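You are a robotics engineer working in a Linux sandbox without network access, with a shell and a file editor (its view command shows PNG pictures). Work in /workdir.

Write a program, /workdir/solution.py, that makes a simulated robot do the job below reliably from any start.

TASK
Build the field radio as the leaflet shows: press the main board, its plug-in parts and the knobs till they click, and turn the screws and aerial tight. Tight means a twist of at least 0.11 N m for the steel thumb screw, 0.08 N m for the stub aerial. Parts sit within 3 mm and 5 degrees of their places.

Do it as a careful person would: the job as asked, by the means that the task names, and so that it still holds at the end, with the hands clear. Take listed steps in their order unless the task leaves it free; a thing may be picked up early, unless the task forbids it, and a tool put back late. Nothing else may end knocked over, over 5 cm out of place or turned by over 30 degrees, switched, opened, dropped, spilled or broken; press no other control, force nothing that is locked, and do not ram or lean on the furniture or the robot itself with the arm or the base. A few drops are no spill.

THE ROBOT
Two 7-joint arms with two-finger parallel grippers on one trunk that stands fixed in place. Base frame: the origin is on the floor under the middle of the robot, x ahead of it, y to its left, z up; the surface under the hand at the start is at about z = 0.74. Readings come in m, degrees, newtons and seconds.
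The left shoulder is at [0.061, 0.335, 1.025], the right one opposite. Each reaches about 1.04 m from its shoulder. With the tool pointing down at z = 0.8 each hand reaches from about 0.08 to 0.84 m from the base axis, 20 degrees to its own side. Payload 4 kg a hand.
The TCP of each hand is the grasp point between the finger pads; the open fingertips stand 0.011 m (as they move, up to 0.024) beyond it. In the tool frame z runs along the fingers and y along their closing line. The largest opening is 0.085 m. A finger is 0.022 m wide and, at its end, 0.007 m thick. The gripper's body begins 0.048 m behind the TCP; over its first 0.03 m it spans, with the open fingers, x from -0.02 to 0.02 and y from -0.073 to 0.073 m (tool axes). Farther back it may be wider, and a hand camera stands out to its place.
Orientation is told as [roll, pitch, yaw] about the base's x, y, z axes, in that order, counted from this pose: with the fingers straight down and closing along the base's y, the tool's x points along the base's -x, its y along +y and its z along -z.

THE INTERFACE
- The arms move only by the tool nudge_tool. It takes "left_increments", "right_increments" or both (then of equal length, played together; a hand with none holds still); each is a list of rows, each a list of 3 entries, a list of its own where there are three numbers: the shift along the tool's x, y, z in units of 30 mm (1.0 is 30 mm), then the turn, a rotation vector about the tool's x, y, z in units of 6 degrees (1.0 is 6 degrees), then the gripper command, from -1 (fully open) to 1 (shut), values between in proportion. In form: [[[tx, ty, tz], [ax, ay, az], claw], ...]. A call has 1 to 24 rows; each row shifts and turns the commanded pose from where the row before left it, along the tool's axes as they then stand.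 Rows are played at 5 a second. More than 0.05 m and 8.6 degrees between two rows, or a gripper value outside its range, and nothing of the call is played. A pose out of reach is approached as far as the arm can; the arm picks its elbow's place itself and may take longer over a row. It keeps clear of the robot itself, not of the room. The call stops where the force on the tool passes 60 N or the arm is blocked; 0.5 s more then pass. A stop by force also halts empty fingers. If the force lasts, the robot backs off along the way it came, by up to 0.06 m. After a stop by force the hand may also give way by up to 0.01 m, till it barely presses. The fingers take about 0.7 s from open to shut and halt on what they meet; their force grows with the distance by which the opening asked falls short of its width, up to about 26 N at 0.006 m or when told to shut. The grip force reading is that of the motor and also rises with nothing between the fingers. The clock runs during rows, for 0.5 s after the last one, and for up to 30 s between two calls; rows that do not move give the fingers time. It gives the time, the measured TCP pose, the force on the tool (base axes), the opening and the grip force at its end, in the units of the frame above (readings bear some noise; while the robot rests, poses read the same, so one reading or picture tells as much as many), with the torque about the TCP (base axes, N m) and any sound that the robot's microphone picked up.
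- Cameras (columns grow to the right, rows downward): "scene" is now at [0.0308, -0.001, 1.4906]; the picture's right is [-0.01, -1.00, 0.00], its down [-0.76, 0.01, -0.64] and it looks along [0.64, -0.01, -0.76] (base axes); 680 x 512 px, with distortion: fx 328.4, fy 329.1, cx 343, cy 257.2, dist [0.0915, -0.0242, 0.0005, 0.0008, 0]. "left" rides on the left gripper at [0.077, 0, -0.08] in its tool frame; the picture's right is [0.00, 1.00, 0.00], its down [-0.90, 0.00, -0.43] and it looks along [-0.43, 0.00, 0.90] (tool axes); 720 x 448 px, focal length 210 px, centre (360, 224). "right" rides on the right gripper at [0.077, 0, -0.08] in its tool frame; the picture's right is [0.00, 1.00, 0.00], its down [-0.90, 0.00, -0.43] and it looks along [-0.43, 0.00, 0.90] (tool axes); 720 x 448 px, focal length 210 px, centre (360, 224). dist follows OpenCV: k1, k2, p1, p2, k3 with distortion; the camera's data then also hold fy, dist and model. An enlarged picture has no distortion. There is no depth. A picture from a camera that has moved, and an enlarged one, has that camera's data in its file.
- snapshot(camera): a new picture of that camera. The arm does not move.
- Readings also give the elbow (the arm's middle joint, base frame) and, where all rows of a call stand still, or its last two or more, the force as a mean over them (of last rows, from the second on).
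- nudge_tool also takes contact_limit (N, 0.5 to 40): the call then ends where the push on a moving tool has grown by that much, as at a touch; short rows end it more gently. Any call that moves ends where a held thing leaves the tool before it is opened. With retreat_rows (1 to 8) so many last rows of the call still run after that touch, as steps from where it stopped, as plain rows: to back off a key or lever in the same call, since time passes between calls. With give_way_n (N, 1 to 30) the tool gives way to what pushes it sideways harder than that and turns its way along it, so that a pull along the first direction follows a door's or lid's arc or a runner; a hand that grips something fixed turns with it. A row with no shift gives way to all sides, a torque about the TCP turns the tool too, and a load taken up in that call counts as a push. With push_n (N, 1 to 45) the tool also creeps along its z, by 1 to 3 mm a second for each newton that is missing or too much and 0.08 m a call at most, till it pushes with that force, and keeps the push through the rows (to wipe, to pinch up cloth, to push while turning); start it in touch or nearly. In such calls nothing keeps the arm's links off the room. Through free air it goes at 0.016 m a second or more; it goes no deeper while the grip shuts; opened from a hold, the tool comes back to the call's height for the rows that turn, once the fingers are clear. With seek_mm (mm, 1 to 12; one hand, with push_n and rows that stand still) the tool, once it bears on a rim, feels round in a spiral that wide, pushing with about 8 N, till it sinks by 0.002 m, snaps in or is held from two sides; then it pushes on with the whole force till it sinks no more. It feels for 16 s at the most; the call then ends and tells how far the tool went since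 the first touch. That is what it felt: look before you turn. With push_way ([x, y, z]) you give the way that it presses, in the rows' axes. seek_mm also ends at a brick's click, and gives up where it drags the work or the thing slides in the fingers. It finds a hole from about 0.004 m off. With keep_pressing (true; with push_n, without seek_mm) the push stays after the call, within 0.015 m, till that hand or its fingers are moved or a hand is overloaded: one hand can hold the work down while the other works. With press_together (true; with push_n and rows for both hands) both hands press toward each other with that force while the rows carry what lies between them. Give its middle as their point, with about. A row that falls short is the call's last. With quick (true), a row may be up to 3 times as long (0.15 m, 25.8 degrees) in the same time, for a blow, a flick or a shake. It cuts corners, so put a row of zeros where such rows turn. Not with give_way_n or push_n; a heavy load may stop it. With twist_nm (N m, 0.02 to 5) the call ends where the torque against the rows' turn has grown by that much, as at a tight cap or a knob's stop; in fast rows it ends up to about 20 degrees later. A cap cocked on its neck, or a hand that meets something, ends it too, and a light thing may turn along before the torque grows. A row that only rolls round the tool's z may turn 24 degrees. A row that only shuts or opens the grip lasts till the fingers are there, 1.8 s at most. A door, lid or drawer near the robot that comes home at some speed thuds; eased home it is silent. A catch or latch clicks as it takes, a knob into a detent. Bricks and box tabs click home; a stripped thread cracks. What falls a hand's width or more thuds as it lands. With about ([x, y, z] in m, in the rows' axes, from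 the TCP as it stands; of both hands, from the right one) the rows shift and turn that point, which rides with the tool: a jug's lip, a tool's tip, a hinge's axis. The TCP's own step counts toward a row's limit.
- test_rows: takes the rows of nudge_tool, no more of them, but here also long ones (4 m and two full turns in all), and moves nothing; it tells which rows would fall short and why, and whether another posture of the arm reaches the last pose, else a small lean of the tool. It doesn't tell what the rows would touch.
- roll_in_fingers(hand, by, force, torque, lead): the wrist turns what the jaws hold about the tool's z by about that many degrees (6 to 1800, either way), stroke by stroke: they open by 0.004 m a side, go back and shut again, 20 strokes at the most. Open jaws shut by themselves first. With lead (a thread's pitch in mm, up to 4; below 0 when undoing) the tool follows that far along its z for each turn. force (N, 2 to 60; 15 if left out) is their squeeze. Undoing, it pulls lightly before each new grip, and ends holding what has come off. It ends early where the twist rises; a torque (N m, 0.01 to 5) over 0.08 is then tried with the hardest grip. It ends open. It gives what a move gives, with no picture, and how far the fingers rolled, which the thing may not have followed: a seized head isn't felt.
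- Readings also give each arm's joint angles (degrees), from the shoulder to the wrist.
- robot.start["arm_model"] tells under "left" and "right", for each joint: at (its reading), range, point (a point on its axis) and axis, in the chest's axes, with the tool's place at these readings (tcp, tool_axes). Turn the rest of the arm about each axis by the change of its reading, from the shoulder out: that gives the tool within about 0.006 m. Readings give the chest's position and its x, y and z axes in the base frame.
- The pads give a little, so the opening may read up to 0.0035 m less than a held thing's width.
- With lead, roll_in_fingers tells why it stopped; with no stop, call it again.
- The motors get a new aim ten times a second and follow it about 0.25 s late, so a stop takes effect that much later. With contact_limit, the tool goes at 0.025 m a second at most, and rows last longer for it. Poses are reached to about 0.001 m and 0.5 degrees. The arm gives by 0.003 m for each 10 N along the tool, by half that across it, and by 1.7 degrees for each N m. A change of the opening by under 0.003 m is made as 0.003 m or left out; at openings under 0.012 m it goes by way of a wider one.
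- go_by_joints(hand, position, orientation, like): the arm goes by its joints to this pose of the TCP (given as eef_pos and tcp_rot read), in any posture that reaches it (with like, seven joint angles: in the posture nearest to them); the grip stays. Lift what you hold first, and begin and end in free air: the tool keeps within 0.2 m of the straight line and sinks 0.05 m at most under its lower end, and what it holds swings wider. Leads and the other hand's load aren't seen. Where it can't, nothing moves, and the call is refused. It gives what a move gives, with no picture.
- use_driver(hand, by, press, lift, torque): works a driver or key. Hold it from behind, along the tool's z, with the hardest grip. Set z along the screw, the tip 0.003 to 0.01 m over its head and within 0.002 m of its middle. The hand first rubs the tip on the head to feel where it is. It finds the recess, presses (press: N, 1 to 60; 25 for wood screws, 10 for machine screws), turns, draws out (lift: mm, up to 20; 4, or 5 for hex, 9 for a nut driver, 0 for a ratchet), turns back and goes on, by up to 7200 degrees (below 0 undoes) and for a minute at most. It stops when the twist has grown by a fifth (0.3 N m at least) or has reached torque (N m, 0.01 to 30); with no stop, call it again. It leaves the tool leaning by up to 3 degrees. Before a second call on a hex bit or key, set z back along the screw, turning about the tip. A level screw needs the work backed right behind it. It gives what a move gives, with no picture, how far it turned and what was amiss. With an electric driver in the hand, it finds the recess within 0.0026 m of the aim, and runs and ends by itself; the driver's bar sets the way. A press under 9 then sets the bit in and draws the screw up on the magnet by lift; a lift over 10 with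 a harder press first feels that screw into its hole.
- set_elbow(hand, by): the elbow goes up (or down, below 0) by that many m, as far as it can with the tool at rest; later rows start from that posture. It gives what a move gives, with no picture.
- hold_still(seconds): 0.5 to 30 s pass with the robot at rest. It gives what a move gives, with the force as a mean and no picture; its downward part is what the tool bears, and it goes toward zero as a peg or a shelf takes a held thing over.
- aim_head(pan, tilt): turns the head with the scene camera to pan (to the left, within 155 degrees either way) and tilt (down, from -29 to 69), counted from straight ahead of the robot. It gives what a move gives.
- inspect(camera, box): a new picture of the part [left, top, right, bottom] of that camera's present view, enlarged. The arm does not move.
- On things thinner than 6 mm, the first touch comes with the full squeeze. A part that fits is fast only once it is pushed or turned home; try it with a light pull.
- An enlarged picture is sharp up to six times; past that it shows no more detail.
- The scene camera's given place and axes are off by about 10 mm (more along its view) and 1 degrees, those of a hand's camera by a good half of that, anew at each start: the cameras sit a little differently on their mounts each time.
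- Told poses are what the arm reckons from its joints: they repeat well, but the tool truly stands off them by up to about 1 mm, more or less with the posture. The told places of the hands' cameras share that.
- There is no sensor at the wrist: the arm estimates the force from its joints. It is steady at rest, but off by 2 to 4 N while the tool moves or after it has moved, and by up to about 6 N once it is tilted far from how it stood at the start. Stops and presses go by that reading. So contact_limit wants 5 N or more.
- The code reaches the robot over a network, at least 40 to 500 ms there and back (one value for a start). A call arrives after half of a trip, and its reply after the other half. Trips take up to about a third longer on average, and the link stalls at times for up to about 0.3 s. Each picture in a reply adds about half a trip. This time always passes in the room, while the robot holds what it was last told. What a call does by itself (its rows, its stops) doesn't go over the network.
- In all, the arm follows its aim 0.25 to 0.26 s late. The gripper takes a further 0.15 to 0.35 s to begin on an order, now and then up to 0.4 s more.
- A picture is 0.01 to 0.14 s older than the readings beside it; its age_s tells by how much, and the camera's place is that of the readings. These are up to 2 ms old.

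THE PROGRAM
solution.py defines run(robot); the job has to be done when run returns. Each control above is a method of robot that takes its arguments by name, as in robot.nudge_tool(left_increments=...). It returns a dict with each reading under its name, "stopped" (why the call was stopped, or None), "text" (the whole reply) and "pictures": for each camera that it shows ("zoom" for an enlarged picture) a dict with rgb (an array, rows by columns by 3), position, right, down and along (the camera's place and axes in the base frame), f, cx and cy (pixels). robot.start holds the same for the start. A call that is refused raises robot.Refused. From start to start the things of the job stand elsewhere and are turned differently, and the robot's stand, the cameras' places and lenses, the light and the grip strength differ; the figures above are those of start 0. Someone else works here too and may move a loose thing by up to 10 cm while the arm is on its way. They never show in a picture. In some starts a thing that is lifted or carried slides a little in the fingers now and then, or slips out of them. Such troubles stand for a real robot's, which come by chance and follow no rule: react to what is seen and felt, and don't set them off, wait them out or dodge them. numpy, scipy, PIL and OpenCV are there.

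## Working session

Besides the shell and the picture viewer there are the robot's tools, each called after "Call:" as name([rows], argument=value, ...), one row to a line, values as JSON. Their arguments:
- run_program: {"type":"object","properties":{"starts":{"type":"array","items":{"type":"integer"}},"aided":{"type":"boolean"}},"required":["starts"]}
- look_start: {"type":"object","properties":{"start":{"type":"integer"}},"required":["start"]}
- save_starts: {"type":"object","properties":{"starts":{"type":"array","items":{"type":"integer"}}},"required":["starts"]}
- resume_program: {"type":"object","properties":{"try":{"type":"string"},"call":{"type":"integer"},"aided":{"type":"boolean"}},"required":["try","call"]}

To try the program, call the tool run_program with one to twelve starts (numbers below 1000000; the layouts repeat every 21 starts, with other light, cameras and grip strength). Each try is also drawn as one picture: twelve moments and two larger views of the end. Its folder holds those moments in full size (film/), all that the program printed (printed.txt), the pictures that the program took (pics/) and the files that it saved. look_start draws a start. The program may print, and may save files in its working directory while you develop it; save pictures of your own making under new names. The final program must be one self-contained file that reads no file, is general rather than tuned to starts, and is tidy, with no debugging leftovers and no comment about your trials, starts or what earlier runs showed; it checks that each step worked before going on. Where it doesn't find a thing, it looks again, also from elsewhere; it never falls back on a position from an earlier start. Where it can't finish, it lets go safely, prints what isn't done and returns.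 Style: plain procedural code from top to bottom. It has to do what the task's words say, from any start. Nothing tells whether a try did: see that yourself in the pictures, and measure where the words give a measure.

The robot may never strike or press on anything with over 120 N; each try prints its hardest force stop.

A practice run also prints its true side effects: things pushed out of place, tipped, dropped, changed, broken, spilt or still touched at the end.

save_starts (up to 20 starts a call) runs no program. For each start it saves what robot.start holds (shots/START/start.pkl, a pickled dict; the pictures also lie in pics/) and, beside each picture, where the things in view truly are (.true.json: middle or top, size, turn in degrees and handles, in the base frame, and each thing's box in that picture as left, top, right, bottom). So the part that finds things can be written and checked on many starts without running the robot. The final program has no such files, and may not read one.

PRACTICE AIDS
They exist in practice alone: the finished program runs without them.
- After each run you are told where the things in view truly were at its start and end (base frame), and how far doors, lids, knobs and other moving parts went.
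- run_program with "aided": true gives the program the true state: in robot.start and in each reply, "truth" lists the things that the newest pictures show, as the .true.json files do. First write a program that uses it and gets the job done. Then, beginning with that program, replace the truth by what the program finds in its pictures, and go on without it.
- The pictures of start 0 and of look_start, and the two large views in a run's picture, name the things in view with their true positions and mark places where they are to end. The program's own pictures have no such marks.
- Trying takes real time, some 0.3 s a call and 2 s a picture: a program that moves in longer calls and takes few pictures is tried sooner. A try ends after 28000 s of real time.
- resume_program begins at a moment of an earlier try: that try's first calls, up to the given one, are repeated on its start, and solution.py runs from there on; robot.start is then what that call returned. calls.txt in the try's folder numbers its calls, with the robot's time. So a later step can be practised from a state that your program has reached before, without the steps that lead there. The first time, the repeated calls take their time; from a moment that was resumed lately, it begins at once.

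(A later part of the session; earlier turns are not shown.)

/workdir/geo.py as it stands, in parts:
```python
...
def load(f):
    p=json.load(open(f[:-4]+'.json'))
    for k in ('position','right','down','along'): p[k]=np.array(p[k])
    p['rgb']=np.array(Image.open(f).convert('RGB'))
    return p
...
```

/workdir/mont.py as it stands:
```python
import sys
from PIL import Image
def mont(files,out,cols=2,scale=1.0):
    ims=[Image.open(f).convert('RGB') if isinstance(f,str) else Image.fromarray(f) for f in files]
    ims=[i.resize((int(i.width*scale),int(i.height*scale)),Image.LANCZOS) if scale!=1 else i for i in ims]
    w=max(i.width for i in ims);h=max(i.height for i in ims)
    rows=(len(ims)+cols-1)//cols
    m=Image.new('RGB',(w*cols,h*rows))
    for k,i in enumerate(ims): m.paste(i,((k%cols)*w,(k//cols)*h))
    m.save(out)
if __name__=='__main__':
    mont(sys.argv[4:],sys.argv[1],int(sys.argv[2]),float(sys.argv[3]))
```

```bash
cd /workdir; cat src/c_fit.py dev.py exp_base.py e1.py
```

```text
# ---------------------------------------------------------------- fitting models to pictures

def project(view, points):
    p = apply(inverse(view['pose']), points)
    return view['centre'] + view['f'] * p[..., :2] / np.maximum(p[..., 2:], 1)


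def in_picture(view, uv, margin=0):
    h, w = view['image'].shape[:2]
    return (uv[..., 0] >= margin) & (uv[..., 0] < w - 1 - margin) & (uv[..., 1] >= margin) & (uv[..., 1] < h - 1 - margin)


def covered(view, points, others):
    """Which points are hidden in a view by other (model, pose) pairs."""
    hidden = np.zeros(len(points), bool)
    for m, T in others:
        back = inverse(T)
        hidden |= hidden_by(m, apply(back, points), apply(back, view['pose'][:3, 3]), 0.3)
    return hidden


def match_edges(view, m, T, reach, others=()):
    """For the model's visible edge points, the likeliest edge in the picture within reach (mm) across them."""
    i = np.flatnonzero(visible_edges(m, apply(inverse(T), view['pose'][:3, 3])))
    points = apply(T, m['edges'][i, 0])
    uv = project(view, points)
    keep = in_picture(view, uv, 4)
    keep[keep] = ~covered(view, points[keep], others)
    i, points, uv = i[keep], points[keep], uv[keep]
    if not len(i):
        return None
    scale = view['f'] / np.linalg.norm(points - view['pose'][:3, 3], axis=1).mean()
    along = project(view, points + 0.1 * m['edges'][i, 1] @ T[:3, :3].T) - uv
    length = np.linalg.norm(along, axis=1) / (0.1 * scale)
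    along = unit(along)
    normal = along[:, ::-1] * [1, -1]
    reach = max(reach * scale, 2.0)
    steps = np.arange(-int(reach) - 2, int(reach) + 3)
    grid = uv[:, None, None] + steps[:, None, None] * normal[:, None, None] + np.array([-1.5, 0, 1.5])[:, None] * along[:, None, None]
    grid = grid.reshape(len(i), -1, 2).astype(np.float32)
    strips = cv2.remap(view['image'], grid[..., 0], grid[..., 1], cv2.INTER_LINEAR, borderMode=cv2.BORDER_REPLICATE)
    strips = strips.reshape(len(i), len(steps), 3, 3)
    profile = strips.mean(2)
    across = np.linalg.norm(profile[:, 2:] - profile[:, :-2], axis=2) / 2
    sideways = np.linalg.norm(strips[:, 1:-1, 2] - strips[:, 1:-1, 0], axis=2) / 3
    contrast = (across - sideways).clip(0) / (profile[:, 1:-1].mean(2) + 30)
    left, mid, right = across[:, :-2], across[:, 1:-1], across[:, 2:]
    strength = contrast[:, 1:-1] / (contrast[:, 1:-1] + 0.04) * ((mid >= left) & (mid > right))
    k = (strength * np.exp(-0.5 * (steps[2:-2] / (0.7 * reach)) ** 2)).argmax(1)
    rows = np.arange(len(i))
    left, mid, right = left[rows, k], mid[rows, k], right[rows, k]
    offset = steps[2:-2][k] + (0.5 * (left - right) / np.minimum(left - 2 * mid + right, -1e-6)).clip(-1, 1)
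    return {'index': i, 'normal': normal, 'target': uv + normal * offset[:, None], 'scale': scale,
            'offset': offset / scale, 'length': length, 'weight': strength[rows, k] ** 2 * length}


def edge_errors(view, m, T, match):
    uv = project(view, apply(T, m['edges'][match['index'], 0]))
    return np.sum((uv - match['target']) * match['normal'], 1) / match['scale']


def adjust(scene_of, spread, reaches):
    """Robust least squares on edges. scene_of(x) lists (view, model, pose, others); spread is the prior's width."""
    x = np.zeros(len(spread))
    for reach in reaches:
        matches = [match_edges(view, m, T, reach, others) for view, m, T, others in scene_of(x)]
        if not any(matches):
            break

        def errors(x):
            return np.concatenate([edge_errors(*s[:3], match) for s, match in zip(scene_of(x), matches) if match])

        e = errors(x)
        J = np.stack([(errors(x + d) - e) / 0.01 for d in 0.01 * np.eye(len(x))], 1)
        weight = np.concatenate([match['weight'] for match in matches if match])
        dx = np.zeros(len(x))
        for width in (0.6, 0.4, 0.3, 0.25):
            w = weight / (1 + ((e + J @ dx) / (width * reach)) ** 2) ** 2 / reach ** 2
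            prior = 1 / np.square(spread)
            dx = -np.linalg.solve(J.T @ (J * w[:, None]) + np.diag(prior), J.T @ (w * e) + prior * x)
        x = x + dx
    return x


def refine(views, m, T, others=(), spread=(5, 5, 5, 10, 10, 10), reaches=(2, 1.4, 1, 0.7, 0.5), axes=np.eye(3)):
    """The pose near T that fits the pictures best; spread says how far it may go along and about the axes."""
    frame = pose(apply(T, m['middle']), axes)

    def moved(x):
        return frame @ step_of(x) @ inverse(frame) @ T

    return moved(adjust(lambda x: [(view, m, moved(x), others) for view in views], np.array(spread, float), reaches))


def support(views, m, T, others=(), reach=0.5):
    """The share of the model's visible edges that the pictures bear out."""
    matches = [match for match in (match_edges(view, m, T, reach, others) for view in views) if match]
    found = sum(np.sum(match['length'] * (match['weight'] > 0.1 * match['length'])
                       * (np.abs(match['offset']) < max(0.7 * reach, 1.2 / match['scale']))) for match in matches)
    return found / max(sum(match['length'].sum() for match in matches), 1)
import glob,pickle,numpy as np,cv2
np.set_printoptions(precision=2,suppress=True,linewidth=170)
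for _f in sorted(glob.glob('/workdir/src/[a-d]_*.py')): exec(compile(open(_f).read(),_f,'exec'))
from mont import mont
def mkview(p,D=np.eye(4)):
    A=np.stack([p['right'],p['down'],p['along']],1);u,_,vt=np.linalg.svd(A)
    told=pose(np.array(p['position'])*1000,u@vt)
    return dict(told=told,pose=told@D,f=p['f'],centre=np.array([p['cx'],p['cy']])+OFF,rgb=p['rgb'],image=cv2.GaussianBlur(p['rgb'].astype(np.float32),(0,0),0.8),hand=p.get('hand'))
OFF=-0.5
def overlay(view,items,k=1,crop=None):
    im=cv2.resize(view['rgb'],None,fx=k,fy=k,interpolation=cv2.INTER_CUBIC)
    allp=[]
    for n,(m,T) in enumerate(items):
        i=visible_edges(m,apply(inverse(T),view['pose'][:3,3]))
        uv=(project(view,apply(T,m['edges'][i,0]))+0.5)*k-0.5; allp.append(uv)
        for u,v in uv:
            if abs(u)<1e4 and abs(v)<1e4: cv2.circle(im,(int(round(u*4)),int(round(v*4))),3,[(255,0,255),(0,255,0),(255,255,0),(0,255,255)][n%4],-1,cv2.LINE_AA,2)
    if crop:
        c=(allp[0].min(0)+allp[0].max(0))/2
        im=cv2.getRectSubPix(im,(crop,crop),(float(np.clip(round(c[0]),0,im.shape[1]-1))+0.5*(crop%2==0),float(np.clip(round(c[1]),0,im.shape[0]-1))+0.5*(crop%2==0)))
    return im
def dims(obs,m,reaches=(0.8,0.5),label=None):
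    """obs: list of (view,T,others). prints per-solid corrections"""
    for k,s in enumerate(m['solids']):
        for part in ('hull','hollow'):
            if s[part] is None: continue
            pts=s[part].points;lo,hi=pts.min(0),pts.max(0);c=(lo+hi)/2;sz=np.maximum(hi-lo,1e-3)
            own=(m['edge_owner']==k)
            n_out=len(edge_samples(s['hull'],m['spacing']));idx=np.flatnonzero(own)
            idx=idx[:n_out] if part=='hull' else idx[n_out:]
            x=np.zeros(7)
            def deform(x):
                mm=dict(m);e=m['edges'].copy();q=(e[idx,0]-c)/sz
                e[idx,0]+=np.c_[x[0]+q[:,0]*(x[2]+x[6]*q[:,1]),x[1]+q[:,1]*x[3],x[4]*(0.5-q[:,2])+x[5]*(0.5+q[:,2])]
                mm['edges']=e;return mm
            ms=[match_edges(v,m,T,reaches[0],o) for v,T,o in obs]
            def err(x):
                mm=deform(x);return np.concatenate([edge_errors(v,mm,T,a)[np.isin(a['index'],idx)] for (v,T,o),a in zip(obs,ms) if a])
            w0=np.concatenate([a['weight'][np.isin(a['index'],idx)] for a in ms if a])
            if len(w0)<5: continue
            e=err(x);J=np.stack([(err(d*0.01)-e)/0.01 for d in np.eye(7)],1)
            for wd in (0.8,0.5,0.3,0.2,0.15,0.15):
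                w=w0/(1+((e+J@x)/wd)**2)**2
                H=J.T@(J*w[:,None])+np.eye(7)*0.05
                x=-np.linalg.solve(H,J.T@(w*e))
            sd=0.15*np.sqrt(np.diag(np.linalg.inv(H)))
            val=[c[0]+x[0],c[1]+x[1],sz[0]+x[2],sz[1]+x[3],lo[2]+x[4],hi[2]+x[5],x[6]]
            print(f"{k:2d} {s['material']:7s}{part:7s} n={w.sum():5.0f} "+' '.join(f"{n}={v:7.2f}{'?' if d>0.15 else ' '}({dv:+.2f})" for n,v,dv,d in zip(('x','y','w','d','z0','z1','tap'),val,x,sd)))
def calib(views,objs,reaches=(6,4,3,2,1.4,1,0.7,0.5),D0=None,spreadobj=(10,10,10,3,3,3)):
    """views: list of (view,objindex); objs: list of [m,T]; one camera"""
    D0=np.eye(4) if D0 is None else D0
    def scene(x):
        D=D0@step_of(x[:6]);Ts=[T@step_of(x[6+6*i:12+6*i]) for i,(m,T) in enumerate(objs)]
        return [(dict(v,pose=v['told']@D),objs[i][0],Ts[i],()) for v,i in views]
    x=adjust(scene,np.array([5,5,5,1,1,1]+list(spreadobj)*len(objs),float),reaches)
    return D0@step_of(x[:6]),[T@step_of(x[6+6*i:12+6*i]) for i,(m,T) in enumerate(objs)]
def six(T): return np.r_[T[:3,3],rotvec_of(T)]

import pickle,time
S={'claw':{'left':-1,'right':-1},'shots':[]}
DOWN=turn([0,180,0])
def do(name,**kw):
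    r=getattr(S['robot'],name)(**kw)
    if 'left_eef_pos' in r: S['r']=r
    return r
def tool(h):
    r=S['r'];return pose(np.array(r[h+'_eef_pos'])*1000,Rotation.from_euler('xyz',r[h+'_tcp_rot'],degrees=True).as_matrix())@DOWN
def claw_for(w): return float(np.clip(1-2*w/85,-1,1))
def rows_between(A,B,claw,step=45,ang=8.2,rv=None):
    rv=rotvec_of(inverse(A)@B) if rv is None else rv
    d=B[:3,3]-A[:3,3]
    n=max(1,int(np.ceil(max(np.linalg.norm(d)/step,np.linalg.norm(rv)/ang))))
    return [[((A@turn(rv*i/n))[:3,:3].T@d/n/30).tolist(),(rv/n/6).tolist(),claw] for i in range(n)]
def line(h,B,step=45,**kw):
    rows=rows_between(tool(h),B,S['claw'][h],step)
    for i in range(0,len(rows),24): r=do('nudge_tool',**{h+'_increments':rows[i:i+24]},**kw)
    return r
def go(h,B):
    rows=rows_between(tool(h),B,S['claw'][h])
    if len(rows)<=24 and 'every row' in do('test_rows',**{h+'_increments':rows})['text']:
        r=do('nudge_tool',**{h+'_increments':rows})
        if gap(tool(h),B)[0]<5: return True
    try: do('go_by_joints',hand=h,position=(B[:3,3]/1000).tolist(),orientation=Rotation.from_matrix((B@DOWN)[:3,:3]).as_euler('xyz',degrees=True).tolist())
    except S['robot'].Refused as e: print('refused',e);return False
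    return True
def grip(h,w):
    S['claw'][h]=claw_for(w);return do('nudge_tool',**{h+'_increments':[[[0,0,0],[0,0,0],S['claw'][h]]]})
CAM=pose([77,0,-80],np.array([[0,1,0],[-0.9025,0,-0.4307],[-0.4307,0,0.9025]]).T)
def shot(h,P,z,tag,**extra):
    u,v=project(dict(pose=tool(h)@CAM,f=210,centre=np.array([360,224])),np.array(P,float))
    w,hh=360/z,224/z;u=np.clip(u,w,720-w);v=np.clip(v,hh,448-hh)
    pic=do('inspect',camera=h,box=[int(u-w),int(v-hh),int(u+w),int(v+hh)])['pictures']['zoom']
    S['shots'].append(dict(pic,hand=h,tag=tag,tools={k:tool(k) for k in('left','right')},width={k:S['r'][k+'_gripper_width']*1000 for k in('left','right')},**extra))
    return S['shots'][-1]
def view_pose(P,az,el,dist,flip=False,off=20):
    az,el=np.radians([az,el])
    d=-np.array([np.cos(el)*np.cos(az),np.cos(el)*np.sin(az),np.sin(el)])
    y=np.array([np.sin(az),-np.cos(az),0])*(-1 if flip else 1)
    T=pose(np.asarray(P)-d*dist,np.stack([np.cross(y,d),y,d],1))@turn([0,off,0])
    return T@shift(-77,0,80)
SH={'left':np.array([60,330,1025]),'right':np.array([60,-330,1025])}
def stretch(h,T): return np.linalg.norm(apply(T,[0,0,-309.5])-SH[h])
PARK={'left':shift(350,500,1050)@DOWN,'right':shift(350,-500,1050)@DOWN}
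def begin(robot): S['robot']=robot;S['r']=robot.start
def dump(): pickle.dump(S['shots'],open('shots.pkl','wb'))
def state(h,r=None):
    r=r or S['r'];T=tool(h)
    keys=[k for k in r if not k.startswith(('left','right','chest','head')) and k not in('text','truth','pictures','time','arm_model') and r[k] is not None]
    return f"t={r['time']} p={T[:3,3].round(1)} rot={r[h+'_tcp_rot']} F={r[h+'_contact_force']} M={r[h+'_wrist_torque']} w={r[h+'_gripper_width']*1000:.1f} g={r[h+'_grasp_force']} "+str({k:r[k] for k in keys})
def run(robot):
    begin(robot)
    TR={}
    go('left',PARK['left']);go('right',PARK['right'])
    for t in robot.start['truth']+robot.snapshot(camera='scene')['truth']: TR.setdefault(t['name'].split()[-1] if 'module' not in t['name'] else t['name'].split()[1],t)
    C=lambda n:np.array(TR[n]['centre'])*1000
    def pick(h,n,zt,yaw,w,at=None):
        c=C(n) if at is None else at;best=None
        for tilt in range(0,50,4):
            for fl in (0,180):
                for sg in (1,-1):
                    T=shift(c[0],c[1],zt)@turn([0,0,yaw+fl])@DOWN@turn([0,sg*tilt,0])@shift(0,0,-23)
                    if best is None and stretch(h,shift(0,0,90)@T)<722: best=T
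        if best is None: print('no reach',n);return None
        T=best;S['claw'][h]=claw_for(w+24)
        if not go(h,shift(0,0,90)@T): return None
        line(h,T,20);grip(h,0);print(n,state(h));line(h,shift(0,0,120)@T,30)
        shot(h,apply(tool(h),[0,0,22]),5,n+' own')
        return T
    def putback(h,T,w):
        go(h,shift(0,0,150)@T);line(h,shift(0,0,10)@T,30);line(h,shift(0,0,0.5)@T,5);grip(h,w+20);line(h,shift(0,0,140)@T)
    def show(h,n,dist=130,z=5,angles=((0,0),(0,50),(90,50),(90,85),(0,85))):
        o='left' if h=='right' else 'right';sg=1 if h=='right' else -1
        P=np.array([480,0,980.])
        if not S.get('posed'):
            go(o,view_pose(P,90*sg,5,dist+30,True,32));S['posed']=1
        for roll,a in angles:
            T=pose(P)@turn([0,0,-sg*a])@pose(axes=np.array([[0,0,1],[sg,0,0],[0,sg,0]]).T)@turn([0,0,roll*sg])@shift(0,0,-22)
            if go(h,T): shot(o,P,z,f'{n} {roll} {a}')
    if abs(C('battery')[0]-583)<1:   # start 1: fingers, board, lid, battery, case details
        h='right'
        go(h,shift(600,-100,880)@DOWN)
        for w in (85,60,40,20,0):
            grip(h,w);shot(h,apply(tool(h),[0,0,10]),2 if w>50 else 4,f'fingers {w}')
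        for w in (85,30,0):
            grip(h,w);show(h,f'hand {w}',z=1.5,angles=((0,85),(90,85)))
        go('right',PARK['right']);S['posed']=0
        h='left'
        for n,zt,yaw,w,at,dist,z in(('battery',755,176,26,None,130,4),('board',763,90,56,None,190,2),('lid',785,90,12,np.array([780,325]),230,1.8)):
            go(h,PARK[h])
            T=pick(h,n,zt,yaw,w,at)
            if T is not None:
                S['posed']=0;show(h,n,dist,z,((0,0),(0,40),(90,40)));putback(h,T,w)
    elif abs(C('battery')[0]-553)<1:  # start 0: details
        case=shift(705,20,752)@turn([0,0,-90]);board=shift(645,295,766)@turn([0,0,-90]);lid=shift(770,300,762)@turn([0,0,-90])
        def views(h,T,tag,pts,lst,dist):
            for az,el,fl in lst:
                V=view_pose(apply(T,np.mean(pts,0)),az,el,dist,fl)
                if stretch(h,V)<728 and V[2,3]>835 and go(h,V):
                    shot(h,apply(T,np.mean(pts,0)),2,tag)
                    for p in pts: shot(h,apply(T,p),6,tag+' detail')
        views('right',case,'case',[(85,0,8),(50,-30,30),(100,-50,36)],[(180,65,0),(260,60,0),(180,85,1)],190)
        views('right',pose(),'aerial',[(680,-360,780),(680,-360,820)],[(180,30,0),(90,45,0),(200,50,0)],230)
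        views('right',pose(),'holders',[(790,-210,760),(730,-260,760),(790,-280,760)],[(180,65,0),(120,55,0),(220,55,0)],220)
        views('right',pose(),'bar',[(567,-200,760),(567,-290,760)],[(180,75,0),(120,55,0),(220,55,0)],220)
        go('right',PARK['right'])
        views('left',board,'board',[(-38,0,8),(40,0,8)],[(180,85,0),(180,55,0),(100,60,0)],160)
        views('left',lid,'lid',[(83,10,10),(-20,10,30)],[(180,40,0),(230,45,0),(180,65,0)],190)
    else:
        h='right'
        todo=(('tuner',30,90),('processor',40,90),('display',28,90)) if abs(C('battery')[0]-536)<1 else (('buzzer',15,90),('shield',40,90),('aerial',15,90))
        for n,w,_ in todo:
            c=C(n) if n!='aerial' else np.array([680,-260,799])
            T=pick(h,n,{'aerial':800,'buzzer':761}.get(n,757),TR[n]['yaw'] if n!='aerial' else 0,w,c)
            if T is not None: show(h,n);putback(h,T,w)
    dump()
```

```bash
cd /workdir; cat mont.py; for s in 0 1 2 3; do echo == $s; cat runs/008_start$s/printed.txt | cut -c1-260; python3 -c "
import pickle
S=pickle.load(open('runs/008_start$s/shots.pkl','rb'))
print([(i,p['tag'],p['hand'],p['rgb'].shape[:2]) for i,p in enumerate(S)])"; done
```

```text
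import sys
from PIL import Image
def mont(files,out,cols=2,scale=1.0):
    ims=[Image.open(f).convert('RGB') if isinstance(f,str) else Image.fromarray(f) for f in files]
    ims=[i.resize((int(i.width*scale),int(i.height*scale)),Image.LANCZOS) if scale!=1 else i for i in ims]
    w=max(i.width for i in ims);h=max(i.height for i in ims)
    rows=(len(ims)+cols-1)//cols
    m=Image.new('RGB',(w*cols,h*rows))
    for k,i in enumerate(ims): m.paste(i,((k%cols)*w,(k//cols)*h))
    m.save(out)
if __name__=='__main__':
    mont(sys.argv[4:],sys.argv[1],int(sys.argv[2]),float(sys.argv[3]))
== 0
[(0, 'case', 'right', (448, 720)), (1, 'case detail', 'right', (448, 720)), (2, 'case detail', 'right', (448, 720)), (3, 'case detail', 'right', (448, 720)), (4, 'case', 'right', (448, 720)), (5, 'case detail', 'right', (448, 720)), (6, 'case detail', 'right', (448, 720)), (7, 'case detail', 'right', (448, 720)), (8, 'case', 'right', (448, 720)), (9, 'case detail', 'right', (448, 720)), (10, 'case detail', 'right', (448, 720)), (11, 'case detail', 'right', (448, 720)), (12, 'aerial', 'right', (448, 720)), (13, 'aerial detail', 'right', (448, 720)), (14, 'aerial detail', 'right', (448, 720)), (15, 'aerial', 'right', (448, 720)), (16, 'aerial detail', 'right', (448, 720)), (17, 'aerial detail', 'right', (448, 720)), (18, 'aerial', 'right', (448, 720)), (19, 'aerial detail', 'right', (448, 720)), (20, 'aerial detail', 'right', (448, 720)), (21, 'holders', 'right', (448, 720)), (22, 'holders detail', 'right', (448, 720)), (23, 'holders detail', 'right', (448, 720)), (24, 'holders detail', 'right', (448, 720)), (25, 'holders', 'right', (448, 720)), (26, 'holders detail', 'right', (448, 720)), (27, 'holders detail', 'right', (448, 720)), (28, 'holders detail', 'right', (448, 720)), (29, 'holders',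 'right', (448, 720)), (30, 'holders detail', 'right', (448, 720)), (31, 'holders detail', 'right', (448, 720)), (32, 'holders detail', 'right', (448, 720)), (33, 'bar', 'right', (448, 720)), (34, 'bar detail', 'right', (448, 720)), (35, 'bar detail', 'right', (448, 720)), (36, 'bar', 'right', (448, 720)), (37, 'bar detail', 'right', (448, 720)), (38, 'bar detail', 'right', (448, 720)), (39, 'bar', 'right', (448, 720)), (40, 'bar detail', 'right', (448, 720)), (41, 'bar detail', 'right', (448, 720)), (42, 'board', 'left', (448, 720)), (43, 'board detail', 'left', (448, 720)), (44, 'board detail', 'left', (448, 720)), (45, 'board', 'left', (448, 720)), (46, 'board detail', 'left', (448, 720)), (47, 'board detail', 'left', (448, 720)), (48, 'board', 'left', (448, 720)), (49, 'board detail', 'left', (448, 720)), (50, 'board detail', 'left', (448, 720)), (51, 'lid', 'left', (448, 720)), (52, 'lid detail', 'left', (448, 720)), (53, 'lid detail', 'left', (448, 720)), (54, 'lid', 'left', (448, 720)), (55, 'lid detail', 'left', (448, 720)), (56, 'lid detail', 'left', (448, 720)), (57, 'lid', 'left', (448, 720)), (58, 'lid detail', 'left', (448, 720)), (59, 'lid detail', 'left', (448, 720))]
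== 1
solution.py:398: UserWarning: Gimbal lock detected. Setting third angle to zero since it is not possible to uniquely determine all angles.
  grip(h,w);show(h,f'hand {w}',z=1.5,angles=((0,85),(90,85)))
refused it found no way there; nothing moved
battery t=68.9 p=[582.4 332.3 778.7] rot=[-0.2, -0.1, 175.9] F=[-0.3, 0.2, 0.5] M=[-0.04, -0.25, 0.14] w=48.0 g=39.3 {}
solution.py:405: UserWarning: Gimbal lock detected. Setting third angle to zero since it is not possible to uniquely determine all angles.
  S['posed']=0;show(h,n,dist,z,((0,0),(0,40),(90,40)));putback(h,T,w)
refused it found no way there; nothing moved
refused it found no way there; nothing moved
board t=105.2 p=[645.6 294.  792. ] rot=[-0.1, 0.3, 90.1] F=[-3.1, -0.5, 9.1] M=[0.12, 0.0, -0.06] w=17.5 g=40.1 {}
refused it found no way there; nothing moved
no reach lid
[(0, 'fingers 85', 'right', (448, 720)), (1, 'fingers 60', 'right', (448, 720)), (2, 'fingers 40', 'right', (448, 720)), (3, 'fingers 20', 'right', (448, 720)), (4, 'fingers 0', 'right', (448, 720)), (5, 'hand 85 90 85', 'left', (448, 720)), (6, 'hand 30 0 85', 'left', (448, 720)), (7, 'hand 30 90 85', 'left', (448, 720)), (8, 'hand 0 0 85', 'left', (448, 720)), (9, 'hand 0 90 85', 'left', (448, 720)), (10, 'battery own', 'left', (448, 720)), (11, 'battery 0 0', 'right', (448, 720)), (12, 'board own', 'left', (448, 720)), (13, 'board 0 0', 'right', (448, 720)), (14, 'board 0 40', 'right', (448, 720))]
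== 2
buzzer t=24.7 p=[ 613.  -237.6  783. ] rot=[-0.2, 0.2, 86.8] F=[-0.9, -0.3, -0.4] M=[0.09, -0.25, 0.13] w=14.9 g=28.6 {}
solution.py:427: UserWarning: Gimbal lock detected. Setting third angle to zero since it is not possible to uniquely determine all angles.
  if T is not None: show(h,n);putback(h,T,w)
refused it found no way there; nothing moved
refused it found no way there; nothing moved
shield t=76.1 p=[ 621.7 -163.6  780.6] rot=[0.1, -0.2, -163.1] F=[-0.3, 0.9, -0.9] M=[-0.1, -0.11, 0.05] w=40.0 g=29.4 {}
refused it found no way there; nothing moved
refused it found no way there; nothing moved
refused it found no way there; nothing moved
refused it found no way there; nothing moved
aerial t=107.5 p=[ 679.6 -259.9  823.8] rot=[-0.1, 0.3, -0.1] F=[0.4, -0.6, -1.9] M=[0.17, 0.08, 0.05] w=13.9 g=29.3 {}
refused it found no way there; nothing moved
refused it found no way there; nothing moved
refused it found no way there; nothing moved
refused it found no way there; nothing moved
[(0, 'buzzer own', 'right', (448, 720)), (1, 'buzzer 0 0', 'left', (448, 720)), (2, 'buzzer 90 85', 'left', (448, 720)), (3, 'buzzer 0 85', 'left', (448, 720)), (4, 'shield own', 'right', (448, 720)), (5, 'shield 0 0', 'left', (448, 720)), (6, 'aerial own', 'right', (448, 720)), (7, 'aerial 0 0', 'left', (448, 720))]
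== 3
tuner t=15.7 p=[ 630.4 -197.7  779.2] rot=[0.1, -0.1, -118.2] F=[1.0, 0.2, 1.3] M=[0.06, 0.17, 0.0] w=29.9 g=25.4 {}
solution.py:427: UserWarning: Gimbal lock detected. Setting third angle to zero since it is not possible to uniquely determine all angles.
  if T is not None: show(h,n);putback(h,T,w)
refused it found no way there; nothing moved
refused it found no way there; nothing moved
refused it found no way there; nothing moved
refused it found no way there; nothing moved
processor t=50.1 p=[668.6 -41.3 780.5] rot=[0.0, 0.0, 78.3] F=[0.3, 0.1, 0.0] M=[-0.1, 0.13, -0.15] w=39.9 g=25.5 {}
refused it found no way there; nothing moved
refused it found no way there; nothing moved
refused it found no way there; nothing moved
refused it found no way there; nothing moved
display t=94.5 p=[ 521.3 -215.7  779.8] rot=[0.0, 0.1, 14.7] F=[0.8, 0.8, -0.8] M=[-0.09, 0.23, -0.14] w=28.1 g=25.7 {}
refused it found no way there; nothing moved
refused it found no way there; nothing moved
[(0, 'tuner own', 'right', (448, 720)), (1, 'tuner 0 0', 'left', (448, 720)), (2, 'processor own', 'right', (448, 720)), (3, 'processor 0 0', 'left', (448, 720)), (4, 'display own', 'right', (448, 720)), (5, 'display 0 0', 'left', (448, 720)), (6, 'display 90 85', 'left', (448, 720)), (7, 'display 0 85', 'left', (448, 720))]
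```

```bash
cd /workdir; cat > sh.py <<'E'
import pickle,sys
from mont import mont
def sh(run,idx,out,cols=2,scale=1.0):
    S=pickle.load(open(f'runs/{run}/shots.pkl','rb'));mont([S[i]['rgb'] for i in idx],out,cols,scale)
if __name__=='__main__': sh(sys.argv[1],[int(i) for i in sys.argv[2].split(',')],sys.argv[3],int(sys.argv[4]),float(sys.argv[5]))
E
python3 sh.py 008_start1 0,2,4,5,6,7,8,9 v/a.png 2 1; python3 sh.py 008_start1 10,11,12,13,14 v/b.png 2 1;  python3 sh.py 008_start3 0,1,2,3,4,5,6,7 v/c.png 2 1; python3 sh.py 008_start2 0,1,2,3,4,5,6,7 v/d.png 2 1
```

```text
(no output)
```

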